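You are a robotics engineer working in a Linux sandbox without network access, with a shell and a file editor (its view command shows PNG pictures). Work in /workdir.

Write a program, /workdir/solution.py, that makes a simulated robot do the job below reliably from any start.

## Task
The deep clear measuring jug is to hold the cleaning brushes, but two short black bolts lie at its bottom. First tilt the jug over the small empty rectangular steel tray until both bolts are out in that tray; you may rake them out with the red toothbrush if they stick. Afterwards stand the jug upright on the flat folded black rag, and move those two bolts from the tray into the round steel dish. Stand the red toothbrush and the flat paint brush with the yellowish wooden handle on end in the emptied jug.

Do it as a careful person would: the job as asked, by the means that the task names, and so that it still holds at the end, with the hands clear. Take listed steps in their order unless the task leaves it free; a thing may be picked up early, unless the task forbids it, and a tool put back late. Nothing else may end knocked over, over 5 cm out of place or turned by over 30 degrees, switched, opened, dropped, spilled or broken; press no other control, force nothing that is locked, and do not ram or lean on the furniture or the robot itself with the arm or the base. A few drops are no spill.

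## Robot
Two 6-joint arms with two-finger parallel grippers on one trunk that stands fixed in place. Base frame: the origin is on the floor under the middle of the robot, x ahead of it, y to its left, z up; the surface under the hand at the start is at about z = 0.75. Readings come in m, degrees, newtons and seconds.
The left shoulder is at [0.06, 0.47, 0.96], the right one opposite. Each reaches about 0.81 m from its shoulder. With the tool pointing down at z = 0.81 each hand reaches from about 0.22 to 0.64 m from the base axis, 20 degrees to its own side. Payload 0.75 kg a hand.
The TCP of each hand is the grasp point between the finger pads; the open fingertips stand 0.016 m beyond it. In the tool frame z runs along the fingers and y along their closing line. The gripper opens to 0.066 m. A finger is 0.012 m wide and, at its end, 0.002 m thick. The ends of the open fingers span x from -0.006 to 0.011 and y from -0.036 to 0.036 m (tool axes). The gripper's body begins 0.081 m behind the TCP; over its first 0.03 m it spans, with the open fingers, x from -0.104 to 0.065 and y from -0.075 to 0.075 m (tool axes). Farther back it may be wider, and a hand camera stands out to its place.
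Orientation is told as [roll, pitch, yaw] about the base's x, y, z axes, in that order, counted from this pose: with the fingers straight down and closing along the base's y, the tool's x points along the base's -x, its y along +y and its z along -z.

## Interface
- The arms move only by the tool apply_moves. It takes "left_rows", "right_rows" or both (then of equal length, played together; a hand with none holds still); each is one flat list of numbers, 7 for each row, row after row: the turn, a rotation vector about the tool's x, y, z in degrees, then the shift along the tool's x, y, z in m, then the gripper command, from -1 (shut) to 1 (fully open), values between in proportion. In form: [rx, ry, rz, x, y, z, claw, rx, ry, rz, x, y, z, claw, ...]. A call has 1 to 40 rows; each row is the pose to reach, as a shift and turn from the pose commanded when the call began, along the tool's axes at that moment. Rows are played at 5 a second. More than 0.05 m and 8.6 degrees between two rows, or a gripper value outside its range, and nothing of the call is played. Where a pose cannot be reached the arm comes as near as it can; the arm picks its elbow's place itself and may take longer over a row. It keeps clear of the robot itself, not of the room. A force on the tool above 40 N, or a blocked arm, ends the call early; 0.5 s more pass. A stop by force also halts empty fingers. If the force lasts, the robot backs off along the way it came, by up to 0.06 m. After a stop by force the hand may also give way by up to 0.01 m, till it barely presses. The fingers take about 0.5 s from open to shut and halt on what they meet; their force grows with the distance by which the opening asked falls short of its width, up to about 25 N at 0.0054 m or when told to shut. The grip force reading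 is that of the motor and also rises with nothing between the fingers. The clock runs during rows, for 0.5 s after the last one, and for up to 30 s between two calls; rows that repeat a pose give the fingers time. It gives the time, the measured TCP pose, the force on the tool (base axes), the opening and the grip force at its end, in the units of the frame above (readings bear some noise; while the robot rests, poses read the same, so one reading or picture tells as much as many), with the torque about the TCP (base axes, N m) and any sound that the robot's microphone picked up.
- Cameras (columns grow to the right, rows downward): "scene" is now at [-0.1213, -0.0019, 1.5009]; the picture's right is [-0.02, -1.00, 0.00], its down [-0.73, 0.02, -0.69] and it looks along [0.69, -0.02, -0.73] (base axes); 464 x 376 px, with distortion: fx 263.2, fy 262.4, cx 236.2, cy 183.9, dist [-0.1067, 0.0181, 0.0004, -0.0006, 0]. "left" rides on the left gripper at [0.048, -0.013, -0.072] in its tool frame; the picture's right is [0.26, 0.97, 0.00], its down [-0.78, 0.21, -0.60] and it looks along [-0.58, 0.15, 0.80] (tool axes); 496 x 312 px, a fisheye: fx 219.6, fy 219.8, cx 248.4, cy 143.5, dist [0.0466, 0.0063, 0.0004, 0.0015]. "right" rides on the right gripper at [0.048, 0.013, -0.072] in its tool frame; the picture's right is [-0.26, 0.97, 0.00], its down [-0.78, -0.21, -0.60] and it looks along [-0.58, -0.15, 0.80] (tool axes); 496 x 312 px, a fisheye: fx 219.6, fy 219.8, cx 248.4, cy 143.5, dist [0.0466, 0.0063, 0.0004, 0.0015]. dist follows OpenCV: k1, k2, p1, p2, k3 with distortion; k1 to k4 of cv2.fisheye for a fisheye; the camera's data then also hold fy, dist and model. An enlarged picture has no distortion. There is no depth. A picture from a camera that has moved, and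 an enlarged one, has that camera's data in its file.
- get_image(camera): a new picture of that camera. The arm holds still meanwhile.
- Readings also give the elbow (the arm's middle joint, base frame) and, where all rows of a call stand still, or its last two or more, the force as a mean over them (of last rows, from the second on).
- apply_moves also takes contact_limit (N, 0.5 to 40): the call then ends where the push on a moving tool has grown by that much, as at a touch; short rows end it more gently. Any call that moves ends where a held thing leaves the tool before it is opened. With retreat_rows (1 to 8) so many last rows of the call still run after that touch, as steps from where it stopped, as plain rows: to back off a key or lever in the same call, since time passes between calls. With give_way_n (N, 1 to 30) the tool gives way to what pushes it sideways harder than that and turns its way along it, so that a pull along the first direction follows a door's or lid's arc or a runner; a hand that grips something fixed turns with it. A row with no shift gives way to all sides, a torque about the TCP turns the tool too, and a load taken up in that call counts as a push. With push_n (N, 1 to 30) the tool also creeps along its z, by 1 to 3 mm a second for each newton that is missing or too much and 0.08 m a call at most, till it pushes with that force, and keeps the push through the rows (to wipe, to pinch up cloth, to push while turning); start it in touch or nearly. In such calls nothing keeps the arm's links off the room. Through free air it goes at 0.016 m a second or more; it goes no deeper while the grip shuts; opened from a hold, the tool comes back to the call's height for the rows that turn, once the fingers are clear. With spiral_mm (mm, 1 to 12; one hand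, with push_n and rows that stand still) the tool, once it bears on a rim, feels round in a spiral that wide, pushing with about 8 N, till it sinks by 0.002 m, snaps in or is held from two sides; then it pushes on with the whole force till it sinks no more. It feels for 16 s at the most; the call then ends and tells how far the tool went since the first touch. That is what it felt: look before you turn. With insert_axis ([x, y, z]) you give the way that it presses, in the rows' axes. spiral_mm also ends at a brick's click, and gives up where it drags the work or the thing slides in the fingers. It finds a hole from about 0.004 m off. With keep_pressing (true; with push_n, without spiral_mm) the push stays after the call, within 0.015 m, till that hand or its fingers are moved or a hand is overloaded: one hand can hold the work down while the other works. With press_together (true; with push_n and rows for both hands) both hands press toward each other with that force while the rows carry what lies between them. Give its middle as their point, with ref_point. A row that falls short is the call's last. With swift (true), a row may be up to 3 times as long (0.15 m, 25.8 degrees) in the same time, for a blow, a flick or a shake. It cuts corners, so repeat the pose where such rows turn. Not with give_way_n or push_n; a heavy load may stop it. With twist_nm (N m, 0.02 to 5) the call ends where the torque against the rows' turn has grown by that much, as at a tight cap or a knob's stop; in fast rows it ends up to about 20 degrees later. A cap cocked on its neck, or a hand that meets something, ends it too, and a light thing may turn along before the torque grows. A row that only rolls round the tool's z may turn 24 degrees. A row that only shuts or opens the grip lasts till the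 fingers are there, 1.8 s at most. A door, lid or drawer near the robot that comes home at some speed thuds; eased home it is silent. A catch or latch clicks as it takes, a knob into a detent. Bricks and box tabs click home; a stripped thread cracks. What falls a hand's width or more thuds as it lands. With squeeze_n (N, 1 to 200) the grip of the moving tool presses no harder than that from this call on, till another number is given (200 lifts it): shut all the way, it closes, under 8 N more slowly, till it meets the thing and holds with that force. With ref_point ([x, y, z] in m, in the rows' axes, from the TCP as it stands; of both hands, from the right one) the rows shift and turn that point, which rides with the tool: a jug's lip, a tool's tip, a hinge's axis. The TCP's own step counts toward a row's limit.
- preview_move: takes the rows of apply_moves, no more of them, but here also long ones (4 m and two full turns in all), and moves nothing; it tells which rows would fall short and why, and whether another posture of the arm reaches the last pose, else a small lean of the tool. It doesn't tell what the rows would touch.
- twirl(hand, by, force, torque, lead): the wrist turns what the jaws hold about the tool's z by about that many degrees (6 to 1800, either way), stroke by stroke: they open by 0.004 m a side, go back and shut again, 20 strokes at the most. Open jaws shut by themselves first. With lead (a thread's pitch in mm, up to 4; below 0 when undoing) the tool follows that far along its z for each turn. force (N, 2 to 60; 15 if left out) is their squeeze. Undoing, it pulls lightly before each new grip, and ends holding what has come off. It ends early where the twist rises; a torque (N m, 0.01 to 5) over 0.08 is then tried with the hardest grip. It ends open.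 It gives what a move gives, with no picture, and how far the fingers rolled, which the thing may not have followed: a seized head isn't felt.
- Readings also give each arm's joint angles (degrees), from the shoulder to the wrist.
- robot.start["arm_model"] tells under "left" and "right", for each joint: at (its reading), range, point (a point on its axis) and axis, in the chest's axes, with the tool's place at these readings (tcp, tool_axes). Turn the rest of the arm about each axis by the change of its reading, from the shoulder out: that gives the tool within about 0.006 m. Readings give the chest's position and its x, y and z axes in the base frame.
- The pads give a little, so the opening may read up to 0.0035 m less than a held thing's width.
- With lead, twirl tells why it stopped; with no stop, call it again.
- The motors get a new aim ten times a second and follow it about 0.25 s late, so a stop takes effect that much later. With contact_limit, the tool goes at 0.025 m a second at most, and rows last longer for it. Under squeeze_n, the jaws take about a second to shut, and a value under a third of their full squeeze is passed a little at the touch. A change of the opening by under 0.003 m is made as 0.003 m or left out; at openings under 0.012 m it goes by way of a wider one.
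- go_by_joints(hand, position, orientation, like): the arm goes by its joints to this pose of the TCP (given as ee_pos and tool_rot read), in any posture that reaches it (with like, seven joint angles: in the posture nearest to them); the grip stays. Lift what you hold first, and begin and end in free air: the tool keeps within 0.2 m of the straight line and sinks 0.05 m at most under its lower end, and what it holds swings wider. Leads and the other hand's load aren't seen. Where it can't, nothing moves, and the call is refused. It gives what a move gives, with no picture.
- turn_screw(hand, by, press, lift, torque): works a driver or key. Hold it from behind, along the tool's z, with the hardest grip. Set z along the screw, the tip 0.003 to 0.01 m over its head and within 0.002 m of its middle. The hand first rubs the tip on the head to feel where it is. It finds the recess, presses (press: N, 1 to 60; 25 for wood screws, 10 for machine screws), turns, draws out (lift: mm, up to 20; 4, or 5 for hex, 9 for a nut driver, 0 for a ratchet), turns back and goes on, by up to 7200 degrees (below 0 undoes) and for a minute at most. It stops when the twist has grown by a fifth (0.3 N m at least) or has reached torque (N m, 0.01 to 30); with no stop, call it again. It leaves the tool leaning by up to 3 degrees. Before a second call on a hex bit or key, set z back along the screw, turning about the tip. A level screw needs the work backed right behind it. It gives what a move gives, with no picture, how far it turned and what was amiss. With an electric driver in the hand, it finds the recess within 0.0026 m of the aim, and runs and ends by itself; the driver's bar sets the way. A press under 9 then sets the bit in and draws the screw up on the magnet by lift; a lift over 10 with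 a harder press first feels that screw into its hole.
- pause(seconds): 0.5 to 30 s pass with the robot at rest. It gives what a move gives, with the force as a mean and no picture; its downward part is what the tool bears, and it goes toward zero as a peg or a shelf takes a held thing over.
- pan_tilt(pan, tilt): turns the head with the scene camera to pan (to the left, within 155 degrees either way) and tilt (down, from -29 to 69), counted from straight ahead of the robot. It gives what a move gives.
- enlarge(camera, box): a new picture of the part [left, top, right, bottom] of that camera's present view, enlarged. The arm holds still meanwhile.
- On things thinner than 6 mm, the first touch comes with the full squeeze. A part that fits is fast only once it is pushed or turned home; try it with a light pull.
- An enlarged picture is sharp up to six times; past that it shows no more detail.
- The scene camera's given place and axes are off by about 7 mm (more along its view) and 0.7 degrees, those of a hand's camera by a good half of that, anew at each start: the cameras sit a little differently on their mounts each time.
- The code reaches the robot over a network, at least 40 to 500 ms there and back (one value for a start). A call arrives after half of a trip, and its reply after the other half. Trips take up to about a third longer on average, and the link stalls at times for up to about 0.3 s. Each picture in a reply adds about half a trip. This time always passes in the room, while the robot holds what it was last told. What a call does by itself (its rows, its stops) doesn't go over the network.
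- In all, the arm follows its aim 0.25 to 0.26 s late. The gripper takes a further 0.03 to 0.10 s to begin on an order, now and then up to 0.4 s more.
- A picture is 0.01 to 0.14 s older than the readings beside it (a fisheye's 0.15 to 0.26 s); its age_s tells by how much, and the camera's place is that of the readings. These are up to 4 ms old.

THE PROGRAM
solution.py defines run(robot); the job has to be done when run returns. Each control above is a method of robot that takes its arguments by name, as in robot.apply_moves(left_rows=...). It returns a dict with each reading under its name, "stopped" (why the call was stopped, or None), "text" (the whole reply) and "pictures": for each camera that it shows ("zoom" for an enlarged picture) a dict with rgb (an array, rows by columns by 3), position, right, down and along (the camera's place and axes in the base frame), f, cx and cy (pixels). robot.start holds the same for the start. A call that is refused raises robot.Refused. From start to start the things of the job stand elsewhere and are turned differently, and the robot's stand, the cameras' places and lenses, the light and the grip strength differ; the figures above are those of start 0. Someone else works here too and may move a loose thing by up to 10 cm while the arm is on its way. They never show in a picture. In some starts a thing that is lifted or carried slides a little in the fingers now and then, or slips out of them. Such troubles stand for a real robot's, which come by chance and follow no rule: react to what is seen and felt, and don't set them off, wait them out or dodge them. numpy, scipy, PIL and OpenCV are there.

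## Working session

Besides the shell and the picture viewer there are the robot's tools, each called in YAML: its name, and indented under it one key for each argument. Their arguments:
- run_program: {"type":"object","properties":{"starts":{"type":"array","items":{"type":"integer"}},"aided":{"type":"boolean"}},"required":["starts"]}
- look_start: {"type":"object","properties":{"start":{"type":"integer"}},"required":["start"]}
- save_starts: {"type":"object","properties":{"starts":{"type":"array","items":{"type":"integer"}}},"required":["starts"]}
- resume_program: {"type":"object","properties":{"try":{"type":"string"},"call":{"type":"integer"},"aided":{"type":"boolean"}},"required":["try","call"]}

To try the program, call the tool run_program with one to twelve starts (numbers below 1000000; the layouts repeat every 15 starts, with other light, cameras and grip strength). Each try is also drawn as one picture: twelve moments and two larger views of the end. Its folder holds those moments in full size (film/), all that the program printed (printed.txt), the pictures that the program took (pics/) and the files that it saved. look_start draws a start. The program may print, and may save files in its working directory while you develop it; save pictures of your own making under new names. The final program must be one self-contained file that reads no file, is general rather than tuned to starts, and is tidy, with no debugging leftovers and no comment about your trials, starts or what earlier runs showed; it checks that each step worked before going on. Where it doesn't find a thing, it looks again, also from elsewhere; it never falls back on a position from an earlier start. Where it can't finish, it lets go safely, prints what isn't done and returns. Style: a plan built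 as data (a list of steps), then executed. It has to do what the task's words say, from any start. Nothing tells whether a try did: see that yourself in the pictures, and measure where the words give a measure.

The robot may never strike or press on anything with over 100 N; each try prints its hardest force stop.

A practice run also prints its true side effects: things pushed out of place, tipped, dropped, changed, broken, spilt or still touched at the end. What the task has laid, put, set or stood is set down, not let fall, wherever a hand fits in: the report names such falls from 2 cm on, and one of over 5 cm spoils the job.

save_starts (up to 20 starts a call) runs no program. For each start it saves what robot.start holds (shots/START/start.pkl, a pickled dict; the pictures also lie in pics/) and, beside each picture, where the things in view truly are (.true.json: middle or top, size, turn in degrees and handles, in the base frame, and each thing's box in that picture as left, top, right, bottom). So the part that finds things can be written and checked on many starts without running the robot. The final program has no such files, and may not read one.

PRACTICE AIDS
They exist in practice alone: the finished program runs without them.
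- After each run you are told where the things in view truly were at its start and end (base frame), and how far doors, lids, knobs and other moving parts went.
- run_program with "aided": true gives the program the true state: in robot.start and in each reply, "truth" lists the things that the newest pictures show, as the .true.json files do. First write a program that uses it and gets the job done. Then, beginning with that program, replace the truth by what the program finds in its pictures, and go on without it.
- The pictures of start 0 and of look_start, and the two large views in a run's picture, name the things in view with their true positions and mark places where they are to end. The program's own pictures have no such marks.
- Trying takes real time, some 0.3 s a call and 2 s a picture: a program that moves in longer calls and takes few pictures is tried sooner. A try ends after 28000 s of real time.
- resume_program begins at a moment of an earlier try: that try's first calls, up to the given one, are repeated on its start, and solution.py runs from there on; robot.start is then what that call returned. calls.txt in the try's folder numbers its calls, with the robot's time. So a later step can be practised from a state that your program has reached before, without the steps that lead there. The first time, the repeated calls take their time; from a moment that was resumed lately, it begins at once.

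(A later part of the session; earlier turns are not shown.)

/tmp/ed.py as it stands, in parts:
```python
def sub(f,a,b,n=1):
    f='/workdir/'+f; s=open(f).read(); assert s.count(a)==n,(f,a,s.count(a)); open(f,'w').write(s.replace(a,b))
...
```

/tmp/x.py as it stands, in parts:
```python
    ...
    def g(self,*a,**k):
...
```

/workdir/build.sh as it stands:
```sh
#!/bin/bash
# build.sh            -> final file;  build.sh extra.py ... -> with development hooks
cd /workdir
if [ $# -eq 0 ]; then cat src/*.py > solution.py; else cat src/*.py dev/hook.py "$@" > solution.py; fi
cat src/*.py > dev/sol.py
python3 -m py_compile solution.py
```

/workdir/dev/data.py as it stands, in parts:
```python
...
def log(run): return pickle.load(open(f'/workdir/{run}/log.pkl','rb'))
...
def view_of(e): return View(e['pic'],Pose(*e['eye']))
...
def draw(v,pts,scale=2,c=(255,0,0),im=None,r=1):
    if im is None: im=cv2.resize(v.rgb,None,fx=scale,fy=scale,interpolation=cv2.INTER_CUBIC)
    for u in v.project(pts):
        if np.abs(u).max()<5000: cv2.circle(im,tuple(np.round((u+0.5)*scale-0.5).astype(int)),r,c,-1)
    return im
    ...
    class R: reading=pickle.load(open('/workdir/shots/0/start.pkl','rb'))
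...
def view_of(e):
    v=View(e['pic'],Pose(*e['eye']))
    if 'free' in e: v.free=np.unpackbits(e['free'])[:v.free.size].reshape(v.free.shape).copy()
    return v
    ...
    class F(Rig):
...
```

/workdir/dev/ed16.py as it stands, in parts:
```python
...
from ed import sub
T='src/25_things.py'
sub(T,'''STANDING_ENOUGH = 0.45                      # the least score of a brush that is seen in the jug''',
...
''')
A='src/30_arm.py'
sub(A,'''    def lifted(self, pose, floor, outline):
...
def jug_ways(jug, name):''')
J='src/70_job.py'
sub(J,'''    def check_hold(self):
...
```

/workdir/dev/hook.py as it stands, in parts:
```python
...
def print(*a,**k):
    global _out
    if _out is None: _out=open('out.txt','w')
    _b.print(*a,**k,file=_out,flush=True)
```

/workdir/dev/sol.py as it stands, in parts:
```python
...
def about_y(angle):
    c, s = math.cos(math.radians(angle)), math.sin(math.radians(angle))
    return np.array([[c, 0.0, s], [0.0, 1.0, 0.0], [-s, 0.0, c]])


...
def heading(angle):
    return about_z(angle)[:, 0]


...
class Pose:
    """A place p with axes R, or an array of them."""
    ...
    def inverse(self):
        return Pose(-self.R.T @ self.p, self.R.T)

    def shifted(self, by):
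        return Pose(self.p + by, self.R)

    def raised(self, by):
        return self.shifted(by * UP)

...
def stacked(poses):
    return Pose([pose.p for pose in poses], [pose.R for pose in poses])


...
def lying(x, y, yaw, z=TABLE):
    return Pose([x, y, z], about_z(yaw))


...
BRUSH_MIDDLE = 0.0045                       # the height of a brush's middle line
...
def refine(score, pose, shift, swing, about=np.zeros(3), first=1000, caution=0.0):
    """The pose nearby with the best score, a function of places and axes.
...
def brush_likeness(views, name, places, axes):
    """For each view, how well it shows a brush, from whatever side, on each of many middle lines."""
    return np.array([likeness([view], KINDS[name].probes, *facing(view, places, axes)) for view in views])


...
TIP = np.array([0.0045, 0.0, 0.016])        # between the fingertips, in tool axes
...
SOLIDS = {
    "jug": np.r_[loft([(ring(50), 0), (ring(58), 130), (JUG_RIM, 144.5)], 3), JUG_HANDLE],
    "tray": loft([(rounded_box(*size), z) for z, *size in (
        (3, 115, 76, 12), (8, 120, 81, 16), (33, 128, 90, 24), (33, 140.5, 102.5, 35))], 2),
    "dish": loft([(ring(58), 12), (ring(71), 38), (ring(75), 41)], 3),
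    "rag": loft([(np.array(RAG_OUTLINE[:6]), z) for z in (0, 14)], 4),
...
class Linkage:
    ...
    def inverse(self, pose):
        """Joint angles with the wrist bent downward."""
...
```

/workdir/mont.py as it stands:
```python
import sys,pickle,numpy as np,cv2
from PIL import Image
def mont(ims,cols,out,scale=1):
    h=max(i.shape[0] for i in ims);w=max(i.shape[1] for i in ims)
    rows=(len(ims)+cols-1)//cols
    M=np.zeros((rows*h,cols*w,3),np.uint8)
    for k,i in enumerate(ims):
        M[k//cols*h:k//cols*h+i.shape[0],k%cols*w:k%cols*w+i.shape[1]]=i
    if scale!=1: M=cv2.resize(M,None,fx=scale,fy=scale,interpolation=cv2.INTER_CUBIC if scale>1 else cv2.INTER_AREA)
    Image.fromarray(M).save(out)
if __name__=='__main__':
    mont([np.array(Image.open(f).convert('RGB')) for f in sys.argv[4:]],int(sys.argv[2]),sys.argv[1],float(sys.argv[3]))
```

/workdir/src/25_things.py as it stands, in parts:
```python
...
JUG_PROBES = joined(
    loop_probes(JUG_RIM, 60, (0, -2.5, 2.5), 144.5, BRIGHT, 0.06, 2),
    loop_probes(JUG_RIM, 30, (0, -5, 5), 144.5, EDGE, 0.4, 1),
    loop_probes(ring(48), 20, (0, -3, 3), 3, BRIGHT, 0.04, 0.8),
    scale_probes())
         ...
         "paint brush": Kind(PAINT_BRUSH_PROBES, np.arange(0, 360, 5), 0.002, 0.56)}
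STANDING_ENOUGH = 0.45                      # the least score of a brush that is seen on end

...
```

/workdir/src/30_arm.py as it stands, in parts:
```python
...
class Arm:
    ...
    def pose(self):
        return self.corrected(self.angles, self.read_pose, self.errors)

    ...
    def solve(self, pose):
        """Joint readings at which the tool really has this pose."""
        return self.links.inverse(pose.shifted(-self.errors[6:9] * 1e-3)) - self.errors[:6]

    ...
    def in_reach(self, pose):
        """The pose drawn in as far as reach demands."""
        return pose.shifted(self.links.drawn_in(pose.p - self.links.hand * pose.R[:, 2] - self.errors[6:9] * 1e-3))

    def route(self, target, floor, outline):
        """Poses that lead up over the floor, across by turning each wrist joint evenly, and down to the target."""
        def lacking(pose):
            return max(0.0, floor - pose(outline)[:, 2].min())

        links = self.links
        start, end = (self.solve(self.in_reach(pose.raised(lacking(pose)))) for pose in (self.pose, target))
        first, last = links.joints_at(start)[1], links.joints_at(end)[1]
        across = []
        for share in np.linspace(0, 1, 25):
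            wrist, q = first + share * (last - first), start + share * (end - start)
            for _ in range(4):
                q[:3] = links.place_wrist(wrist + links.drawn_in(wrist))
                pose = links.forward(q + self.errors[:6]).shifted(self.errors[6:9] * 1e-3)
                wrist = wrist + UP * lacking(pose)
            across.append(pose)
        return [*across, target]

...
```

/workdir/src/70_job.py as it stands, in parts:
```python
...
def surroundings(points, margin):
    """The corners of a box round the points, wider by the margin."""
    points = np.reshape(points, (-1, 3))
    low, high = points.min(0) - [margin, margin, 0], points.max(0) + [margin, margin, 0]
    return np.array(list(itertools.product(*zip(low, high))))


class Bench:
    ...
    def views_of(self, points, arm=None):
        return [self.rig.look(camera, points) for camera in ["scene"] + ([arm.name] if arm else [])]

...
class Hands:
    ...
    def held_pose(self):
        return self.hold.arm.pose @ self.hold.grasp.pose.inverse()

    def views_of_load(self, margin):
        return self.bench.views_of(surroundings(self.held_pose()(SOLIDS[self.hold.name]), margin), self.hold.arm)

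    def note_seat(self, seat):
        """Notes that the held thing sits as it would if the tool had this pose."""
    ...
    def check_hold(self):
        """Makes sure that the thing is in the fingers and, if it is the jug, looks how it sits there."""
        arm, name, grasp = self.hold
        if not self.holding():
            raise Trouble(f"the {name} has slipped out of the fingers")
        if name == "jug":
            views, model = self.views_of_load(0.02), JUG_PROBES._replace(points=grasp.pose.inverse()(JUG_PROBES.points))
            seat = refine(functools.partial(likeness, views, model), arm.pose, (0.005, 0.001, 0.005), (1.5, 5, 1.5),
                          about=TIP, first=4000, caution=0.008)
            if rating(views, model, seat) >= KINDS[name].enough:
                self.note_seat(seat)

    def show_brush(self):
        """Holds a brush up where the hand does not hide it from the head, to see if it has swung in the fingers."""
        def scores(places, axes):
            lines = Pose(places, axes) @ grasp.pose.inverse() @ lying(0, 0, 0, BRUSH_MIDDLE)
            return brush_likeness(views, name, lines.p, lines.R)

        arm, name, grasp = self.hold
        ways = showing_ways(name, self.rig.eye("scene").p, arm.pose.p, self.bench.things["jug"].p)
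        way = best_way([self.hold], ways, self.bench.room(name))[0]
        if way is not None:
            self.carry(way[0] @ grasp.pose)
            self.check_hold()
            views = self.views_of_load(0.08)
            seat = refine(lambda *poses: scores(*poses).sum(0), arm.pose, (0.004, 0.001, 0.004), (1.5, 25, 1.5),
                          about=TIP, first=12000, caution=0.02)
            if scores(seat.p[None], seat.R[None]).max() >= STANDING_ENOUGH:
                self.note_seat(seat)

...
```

View /workdir/runs/031_start75/film.png

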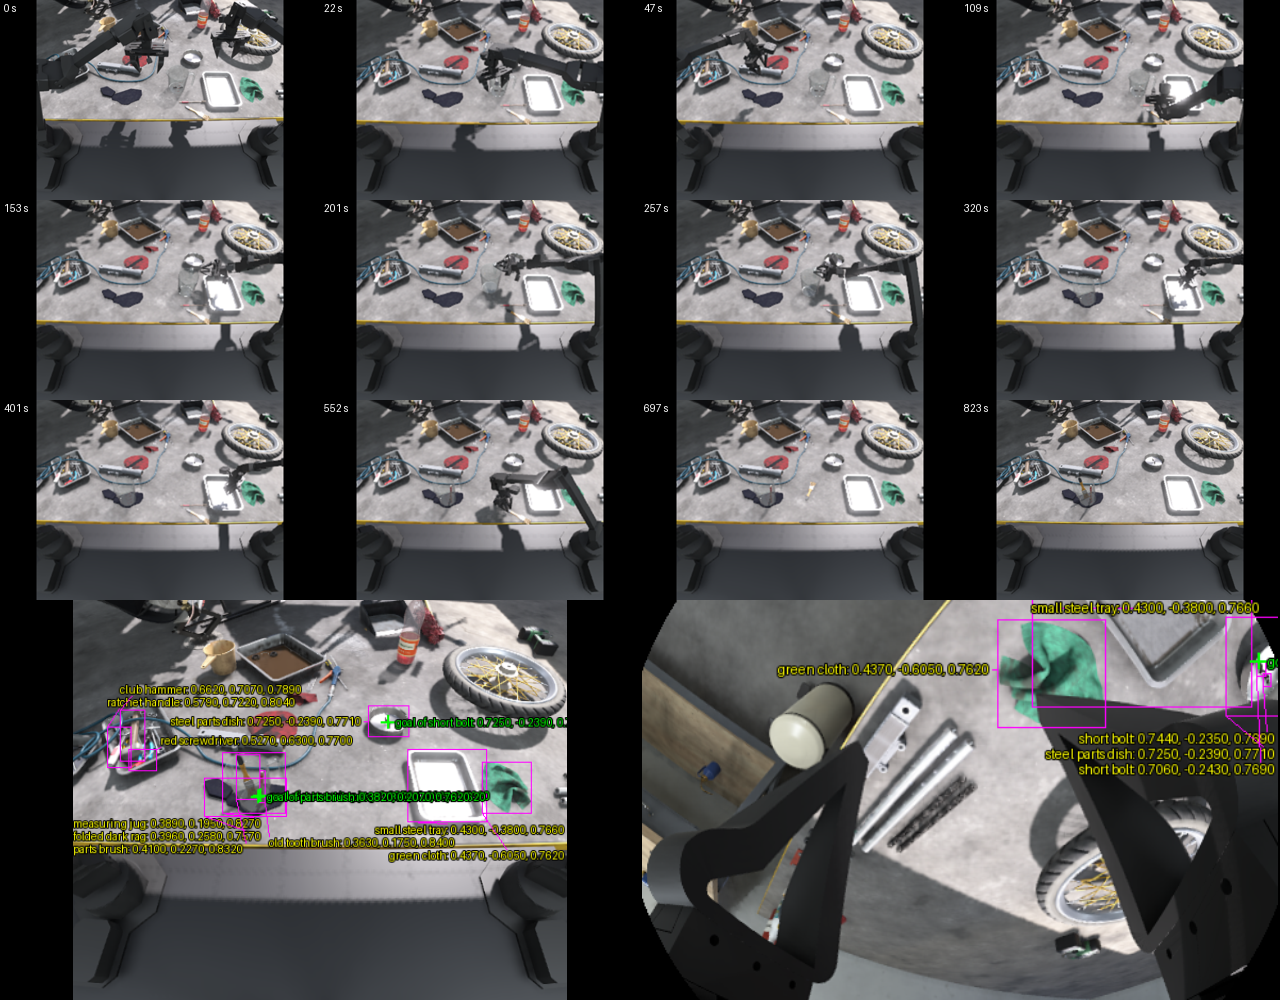

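```bash
cd /workdir/dev && export OMP_NUM_THREADS=1 OPENBLAS_NUM_THREADS=1 && cat > h12.py <<'E'
from data import *
ims=[]
for s in (76,78,79,69):
    L=[e for e in log(f'runs/031_start{s}') if e['tag'].startswith('show') and e['hold'][1]=='toothbrush']
    for e in L:
        h=e['hold']; v=view_of(e); B=Pose(h[4],h[5])@Pose(h[2],h[3]).inverse()
        im=draw(v,B(np.array([[x,0,0.0045] for x in (-0.06,-0.02,0.02,0.053,0.081)])),1,r=1,c=(0,255,0)); ims.append(im)
mont(ims[::2]+ims[1:2],3,'/workdir/v/a.png')
E
python3 h12.py; grep -n -B24 -A22 "shown toothbrush" ../runs/031_start76/out.txt | cut -c1-170 | grep -v finds_again
```

```text
293-  #231 t=564.7 r n=7 p=[0.365 0.003 0.81 ] z=[ 0.51  0.02 -0.86] q=[ 67.  44.  77. -36.  51.  88.] w=0.0318 gf=0.0 F=[7.7, 17.0, -7.4]
294-   holds toothbrush 294 [(2.0, 'l', 0.0), (1.9, 'r', 0.0), (1.8, 'l', 0.2)]
295-> take toothbrush
296-  #232 t=575.9 r n=21 p=[ 0.258 -0.63   1.1  ] z=[ 0.  0. -1.] q=[-40. -20. 103.   1.  97.  -5.] w=0.0318 gf=0.0 F=[-4.9, 6.7, -8.8]
297-  #233 t=577.1 l n=3 p=[0.259 0.631 1.106] z=[ 0.02  0.01 -1.  ] q=[-40. -19. 101.   2.  97.   1.] w=0.0309 gf=0.1 F=[-0.1, 1.3, -0.2]
298-  #234 t=582.3 l n=21 p=[ 0.354 -0.001  0.802] z=[ 0.64 -0.   -0.77] q=[ 70.  45.  81. -48.  51. 108.] w=0.0309 gf=0.0 F=[1.9, -5.9, 5.0]
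300-   spot toothbrush 2 (0.456,0.001,0.750 yaw 0 tilt 0) 0.77
301-  #237 t=584.9 l n=4 p=[0.365 0.003 0.791] z=[ 0.64  0.01 -0.77] q=[ 69.  46.  80. -49.  50. 107.] w=0.0309 gf=0.0 F=[-8.4, 17.2, 5.7]
303-   spot toothbrush 2 (0.456,0.002,0.750 yaw 1 tilt 0) 0.77
304-  #240 t=587.6 l n=4 p=[0.379 0.002 0.778] z=[ 0.64  0.01 -0.76] q=[ 67.  49.  78. -50.  49. 107.] w=0.0309 gf=0.1 F=[-8.4, 16.1, 6.5]
305-  #241 t=589.0 l n=4 p=[ 0.387 -0.002  0.768] z=[ 0.65  0.   -0.76] q=[ 67.  51.  76. -50.  48. 107.] w=0.0312 gf=0.0 F=[-8.9, 13.9, 8.6]
306-  #242 t=590.8 l n=5 p=[ 0.389 -0.001  0.769] z=[ 0.64  0.   -0.76] q=[ 66.  51.  76. -50.  49. 106.] w=0.0309 gf=0.0 F=[6.8, -18.1, -7.5]
307-  #243 t=592.2 l n=3 p=[ 0.389 -0.001  0.769] z=[ 0.64  0.   -0.77] q=[ 66.  51.  76. -50.  49. 106.] w=0.0099 gf=32.3 F=[2.9, -7.9, -1.2]
308-      truly [0.454, -0.001, 0.758] 0.0 tilt 3 believed (0.456,0.002,0.750 yaw 0 tilt 0)
309-  #244 t=594.0 l n=5 p=[ 0.389 -0.001  0.814] z=[ 0.64  0.01 -0.77] q=[ 66.  46.  76. -46.  52. 101.] w=0.0099 gf=32.9 F=[3.2, -4.9, -8.7]
310-      truly [0.454, 0.0, 0.803] 1.0 tilt 4 believed (0.457,0.003,0.794 yaw 1 tilt 0)
311-> check_hold
312-< fetch toothbrush cpu 49
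313-> show_brush
314-  #245 t=599.7 l n=24 p=[0.358 0.165 1.09 ] z=[-0.24 -0.72 -0.65] q=[24.  4. 92. 52. 81. 94.] w=0.0099 gf=33.0 F=[2.9, -3.4, 5.4]
315-      truly [0.355, 0.154, 1.023] 23.0 tilt 90 believed (0.350,0.147,1.022 yaw 28 tilt 90)
316-> check_hold
317:   shown toothbrush [0.26 0.29] line [0.349 0.139 1.025] lean 19
318-   seat change mm [-0.  0.  0.] deg [0. 0. 0.]
319-> put jug
320-> bring jug
321-  #248 t=604.4 l n=7 p=[0.377 0.243 1.074] z=[-0.17 -0.63 -0.75] q=[15.  2. 95. 43. 85. 91.] w=0.0099 gf=33.0 F=[7.6, -1.2, 5.5]
322-      truly [0.377, 0.242, 1.007] 76.0 tilt 81 believed (0.372,0.236,1.004 yaw 75 tilt 81)
323-> check_hold
325-   spot jug 2 (0.381,0.271,0.756 yaw 179 tilt 0) 0.51
326-  #251 t=610.4 l n=15 p=[0.377 0.245 0.927] z=[-0.16 -0.63 -0.76] q=[ 15.  10. 113.  48.  65.  71.] w=0.0099 gf=32.9 F=[3.2, -1.5, 6.3]
327-      truly [0.378, 0.244, 0.859] 71.0 tilt 81 believed (0.373,0.237,0.857 yaw 72 tilt 81)
328-  #252 t=611.5 l n=2 p=[0.376 0.244 0.923] z=[-0.16 -0.63 -0.76] q=[ 15.  11. 113.  49.  64.  71.] w=0.0099 gf=32.7 F=[1.5, -0.9, 5.4]
329-      truly [0.377, 0.243, 0.856] 74.0 tilt 81 believed (0.372,0.236,0.853 yaw 75 tilt 81)
330-  #253 t=613.0 l n=4 p=[0.376 0.244 0.912] z=[-0.17 -0.63 -0.75] q=[ 15.  12. 114.  49.  63.  69.] w=0.0099 gf=33.1 F=[2.9, -1.5, 6.3]
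331-      truly [0.376, 0.243, 0.845] 74.0 tilt 81 believed (0.372,0.236,0.842 yaw 75 tilt 81)
332-  #254 t=614.5 l n=3 p=[0.376 0.244 0.912] z=[-0.17 -0.63 -0.76] q=[ 15.  12. 114.  49.  63.  70.] w=0.0318 gf=0.0 F=[0.3, -0.2, 4.7]
333-  #255 t=616.8 l n=8 p=[0.383 0.271 0.946] z=[-0.17 -0.63 -0.75] q=[ 11.   9. 111.  46.  70.  72.] w=0.0318 gf=0.0 F=[-1.6, -2.1, -11.1]
334-> sees_standing toothbrush
335-> locate jug
336-  #256 t=620.1 l n=13 p=[0.26 0.63 1.1 ] z=[ 0.01 -0.01 -1.  ] q=[-40. -18. 101.   3.  97.   0.] w=0.0318 gf=0.0 F=[-7.2, -7.9, -10.7]
338-   spot jug 1 (0.381,0.271,0.756 yaw 179 tilt 0) 0.54
339-  #259 t=622.9 l n=3 p=[0.26  0.632 1.101] z=[ 0.   -0.01 -1.  ] q=[-40. -18. 101.   2.  97.   0.] w=0.0657 gf=0.1 F=[-5.5, -3.6, -6.1]
```

View /workdir/v/a.png

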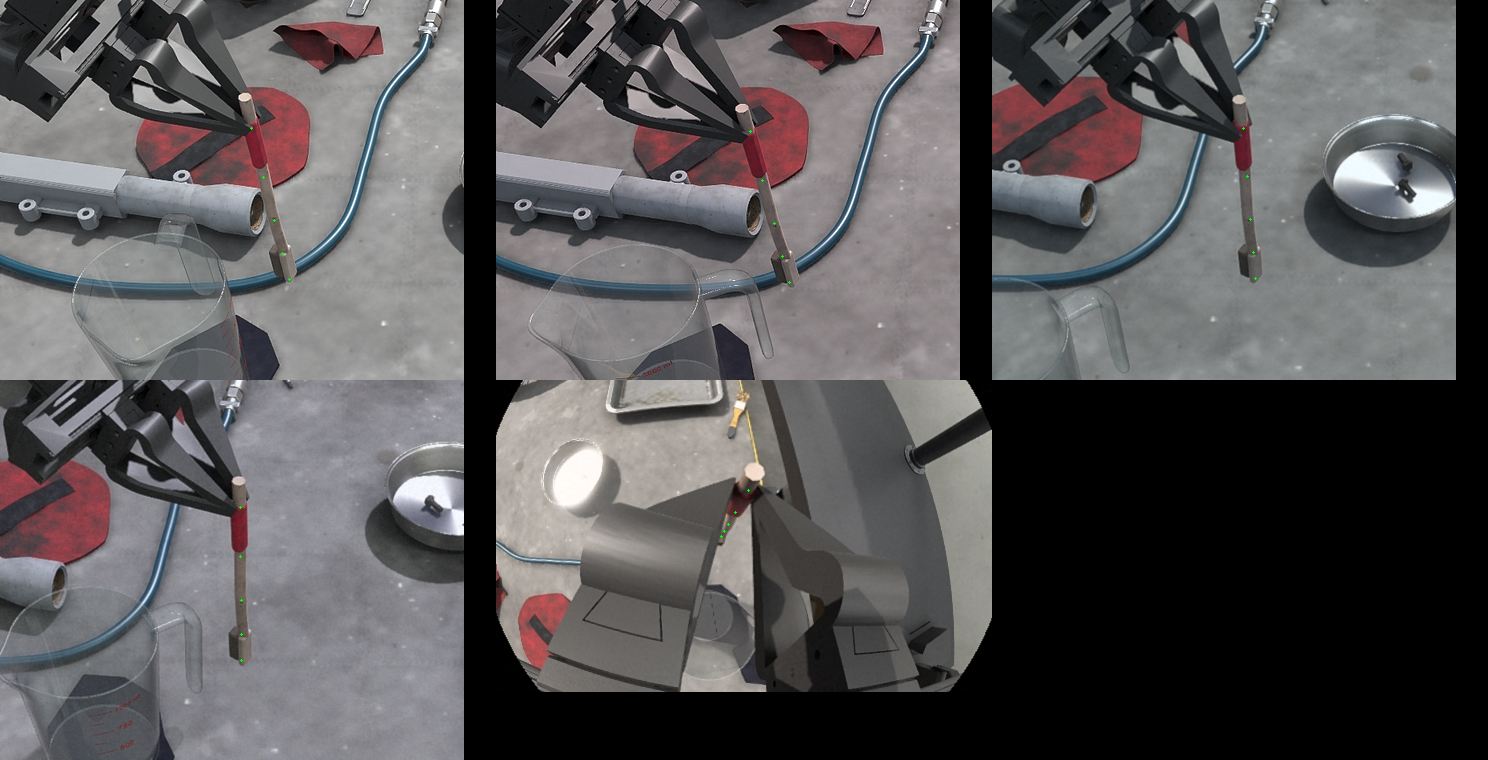

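```bash
cd /workdir/dev && export OMP_NUM_THREADS=1 OPENBLAS_NUM_THREADS=1 && cat > h13.py <<'E'
from data import *
def fit(view,name,g,tool,first=12000,caution=0.02):
    line=g.inverse()@lying(0,0,0,BRUSH_MIDDLE)
    def sc(p,R):
        L=Pose(p,R)@line
        return brush_likeness([view],name,L.p,L.R)[0]
    seat=refine(sc,tool,(0.004,0.001,0.004),(1.5,25,1.5),TIP,first,caution)
    return seat,sc(seat.p[None],seat.R[None])[0]
for run in sorted(glob.glob('/workdir/runs/03[01]_*'))[int(sys.argv[1])::2]:
    for e in log(run[9:]):
        if e['tag'].startswith('show') and e['cam']=='scene':
            h=e['hold']; v=view_of(e); name=h[1]; g=Pose(h[2],h[3]); tool=Pose(h[4],h[5]); B=tool@g.inverse(); out=[]
            for d in (0,-20,20,40):
                Rr=about_y(d); g2=g@Pose(TIP-Rr@TIP,Rr); seat,s=fit(v,name,g2,tool); F=seat@g2.inverse()
                out.append(f'{s:.2f} {np.linalg.norm(F([0.078,0,0])-B([0.078,0,0]))*1e3:3.0f}')
            # best false match: search well away from the brush
            far=max(fit(v,name,g,tool.shifted(0.05*heading(a)),3000)[1] for a in (90,-90))
            print(run[14:],name[:5],' | '.join(out),f'false {far:.2f}',flush=True)
E
(python3 h13.py 0 > o1.txt & python3 h13.py 1 > o2.txt; wait); cat o1.txt o2.txt | sort -k2
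```

```text
031_start78 paint 0.52   4 | 0.52   4 | 0.52   4 | 0.52   4 false 0.18
031_start79 paint 0.52   5 | 0.52   5 | 0.52   5 | 0.52   5 false 0.11
031_start70 paint 0.52   5 | 0.52   5 | 0.52   5 | 0.52   5 false 0.17
031_start69 paint 0.52  11 | 0.52  11 | 0.52  11 | 0.52  11 false 0.10
031_start72 paint 0.53   5 | 0.53   5 | 0.52   5 | 0.52   5 false 0.08
031_start76 paint 0.53   5 | 0.53   5 | 0.53   5 | 0.53   5 false 0.13
031_start73 paint 0.55   3 | 0.55   3 | 0.55   3 | 0.54   3 false 0.11
031_start71 paint 0.55   5 | 0.55   5 | 0.55   5 | 0.56   4 false 0.23
031_start77 paint 0.55  10 | 0.55  10 | 0.55  10 | 0.55   9 false 0.23
031_start80 paint 0.57   6 | 0.53  14 | 0.57   6 | 0.57   6 false 0.19
031_start75 paint 0.58   6 | 0.58   6 | 0.58   6 | 0.57   5 false 0.18
031_start74 paint 0.64   6 | 0.64   6 | 0.64   6 | 0.64   6 false 0.18
030_start10 paint 0.70  91 | 0.70  91 | 0.70  90 | 0.70  90 false 0.16
030_start0 paint 0.72  86 | 0.72  86 | 0.72  84 | 0.71  81 false 0.20
030_start3 paint 0.75  82 | 0.75  82 | 0.75  82 | 0.74  81 false 0.11
031_start76 tooth 0.39   8 | 0.39   8 | 0.39   8 | 0.36  24 false 0.21
031_start78 tooth 0.40   9 | 0.41   8 | 0.41   8 | 0.41   8 false 0.21
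031_start79 tooth 0.47   7 | 0.49   5 | 0.47   7 | 0.47   7 false 0.22
031_start70 tooth 0.51   7 | 0.51   7 | 0.51   7 | 0.49   1 false 0.09
031_start75 tooth 0.51   7 | 0.51   7 | 0.51   8 | 0.51   8 false 0.22
031_start72 tooth 0.52   3 | 0.52   3 | 0.52   3 | 0.52   3 false 0.11
031_start77 tooth 0.52   6 | 0.52   6 | 0.52   6 | 0.52   6 false 0.28
030_start7 tooth 0.53   5 | 0.53   5 | 0.53   5 | 0.53   5 false 0.04
030_start10 tooth 0.53  12 | 0.53  12 | 0.53  12 | 0.53  11 false 0.08
031_start69 tooth 0.54   5 | 0.54   5 | 0.54   5 | 0.54   5 false 0.12
031_start73 tooth 0.56   2 | 0.56   2 | 0.56   2 | 0.56   3 false 0.09
030_start0 tooth 0.56   4 | 0.56   4 | 0.56   4 | 0.56   4 false 0.21
031_start71 tooth 0.57   7 | 0.57   7 | 0.57   8 | 0.57   8 false 0.08
031_start74 tooth 0.59   6 | 0.59   6 | 0.59   6 | 0.59   6 false 0.08
030_start3 tooth 0.60   6 | 0.60   6 | 0.60   6 | 0.60   6 false 0.17
031_start80 tooth 0.60   7 | 0.60   8 | 0.60   7 | 0.60   7 false 0.15
```

```bash
cd /workdir && cat > dev/ed17.py <<'E'
import sys; sys.path.insert(0,'/workdir/dev')
from ed import sub
T='src/25_things.py'
sub(T,'''STANDING_ENOUGH = 0.45                      # the least score of a brush that is seen on end''',
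'''STANDING_ENOUGH, HELD_ENOUGH = 0.45, 0.35   # the least scores of a brush in the jug and in the fingers''')
A='src/30_arm.py'
sub(A,'''        links = self.links
        start, end = (self.solve(self.in_reach(pose.raised(lacking(pose)))) for pose in (self.pose, target))
''','''        links, ends = self.links, [self.in_reach(pose.raised(lacking(pose))) for pose in (self.pose, target)]
        start, end = np.clip(self.solve(stacked(ends)), links.low + 3, links.high - 3)
''')
J='src/70_job.py'
sub(J,'''    def views_of_load(self, margin):
        return self.bench.views_of(surroundings(self.held_pose()(SOLIDS[self.hold.name]), margin), self.hold.arm)

''','')
sub(J,'''            views, model = self.views_of_load(0.02), JUG_PROBES._replace(points=grasp.pose.inverse()(JUG_PROBES.points))
''','''            views = self.bench.views_of(surroundings(self.held_pose()(SOLIDS[name]), 0.02), arm)
            model = JUG_PROBES._replace(points=grasp.pose.inverse()(JUG_PROBES.points))
''')
sub(J,'''        def scores(places, axes):
            lines = Pose(places, axes) @ grasp.pose.inverse() @ lying(0, 0, 0, BRUSH_MIDDLE)
            return brush_likeness(views, name, lines.p, lines.R)
''','''        def score(places, axes):
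            lines = Pose(places, axes) @ grasp.pose.inverse() @ lying(0, 0, 0, BRUSH_MIDDLE)
            return brush_likeness(views, name, lines.p, lines.R)[0]
''')
sub(J,'''            views = self.views_of_load(0.08)
            seat = refine(lambda *poses: scores(*poses).sum(0), arm.pose, (0.004, 0.001, 0.004), (1.5, 25, 1.5),
                          about=TIP, first=12000, caution=0.02)
            if scores(seat.p[None], seat.R[None]).max() >= STANDING_ENOUGH:
''','''            views = self.bench.views_of(surroundings(self.held_pose()(SOLIDS[name]), 0.08))
            seat = refine(score, arm.pose, (0.004, 0.001, 0.004), (1.5, 25, 1.5), about=TIP, first=12000, caution=0.02)
            if score(seat.p[None], seat.R[None])[0] >= HELD_ENOUGH:
''')
E
python3 dev/ed17.py && ./build.sh && python3 dev/lint.py && cd dev && python3 - <<'E'
from p2 import *
for a in arms: print(a.links.low,a.links.high)
E
```

```text
unused def run
twice []
1979 lines
[-175. -104.    2. -175. -105. -175.] [175.  70. 178. 175. 126. 175.]
[-175. -104.    2. -175. -105. -175.] [175.  70. 178. 175. 126. 175.]
```

```bash
cd /workdir && ./build.sh && grep -n "def show_brush" -A20 solution.py && grep -n "def route" -A22 solution.py && grep -c "truth\|pickle\|open(" solution.py; md5sum solution.py
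```

```text
1644:    def show_brush(self):
1645-        """Holds a brush up where the hand does not hide it from the head, to see if it has swung in the fingers."""
1646-        def score(places, axes):
1647-            lines = Pose(places, axes) @ grasp.pose.inverse() @ lying(0, 0, 0, BRUSH_MIDDLE)
1648-            return brush_likeness(views, name, lines.p, lines.R)[0]
1649-
1650-        arm, name, grasp = self.hold
1651-        ways = showing_ways(name, self.rig.eye("scene").p, arm.pose.p, self.bench.things["jug"].p)
1652-        way = best_way([self.hold], ways, self.bench.room(name))[0]
1653-        if way is not None:
1654-            self.carry(way[0] @ grasp.pose)
1655-            self.check_hold()
1656-            views = self.bench.views_of(surroundings(self.held_pose()(SOLIDS[name]), 0.08))
1657-            seat = refine(score, arm.pose, (0.004, 0.001, 0.004), (1.5, 25, 1.5), about=TIP, first=12000, caution=0.02)
1658-            if score(seat.p[None], seat.R[None])[0] >= HELD_ENOUGH:
1659-                self.note_seat(seat)
1660-
1661-    def close_on(self, hold):
1662-        """Shuts the fingers on a thing. If a stop halts them, it eases off and lets them go on."""
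1663-        arm, name, grasp = hold
1664-        self.hold = Hold(arm, name, grasp._replace(pose=self.bench.things[name].inverse() @ arm.pose))
889:    def route(self, target, floor, outline):
890-        """Poses that lead up over the floor, across by turning each wrist joint evenly, and down to the target."""
891-        def lacking(pose):
892-            return max(0.0, floor - pose(outline)[:, 2].min())
893-
894-        links, ends = self.links, [self.in_reach(pose.raised(lacking(pose))) for pose in (self.pose, target)]
895-        start, end = np.clip(self.solve(stacked(ends)), links.low + 3, links.high - 3)
896-        first, last = links.joints_at(start)[1], links.joints_at(end)[1]
897-        across = []
898-        for share in np.linspace(0, 1, 25):
899-            wrist, q = first + share * (last - first), start + share * (end - start)
900-            for _ in range(4):
901-                q[:3] = links.place_wrist(wrist + links.drawn_in(wrist))
902-                pose = links.forward(q + self.errors[:6]).shifted(self.errors[6:9] * 1e-3)
903-                wrist = wrist + UP * lacking(pose)
904-            across.append(pose)
905-        return [*across, target]
906-
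907-    def sweep(self, route, speed, spin):
908-        self.trim = 0.0
909-        self.follow(route, speed, spin)
910-
911-    def travel(self, target):
0
0fedbf94a297ebeaa2ed6dce1e8ab253  solution.py
```

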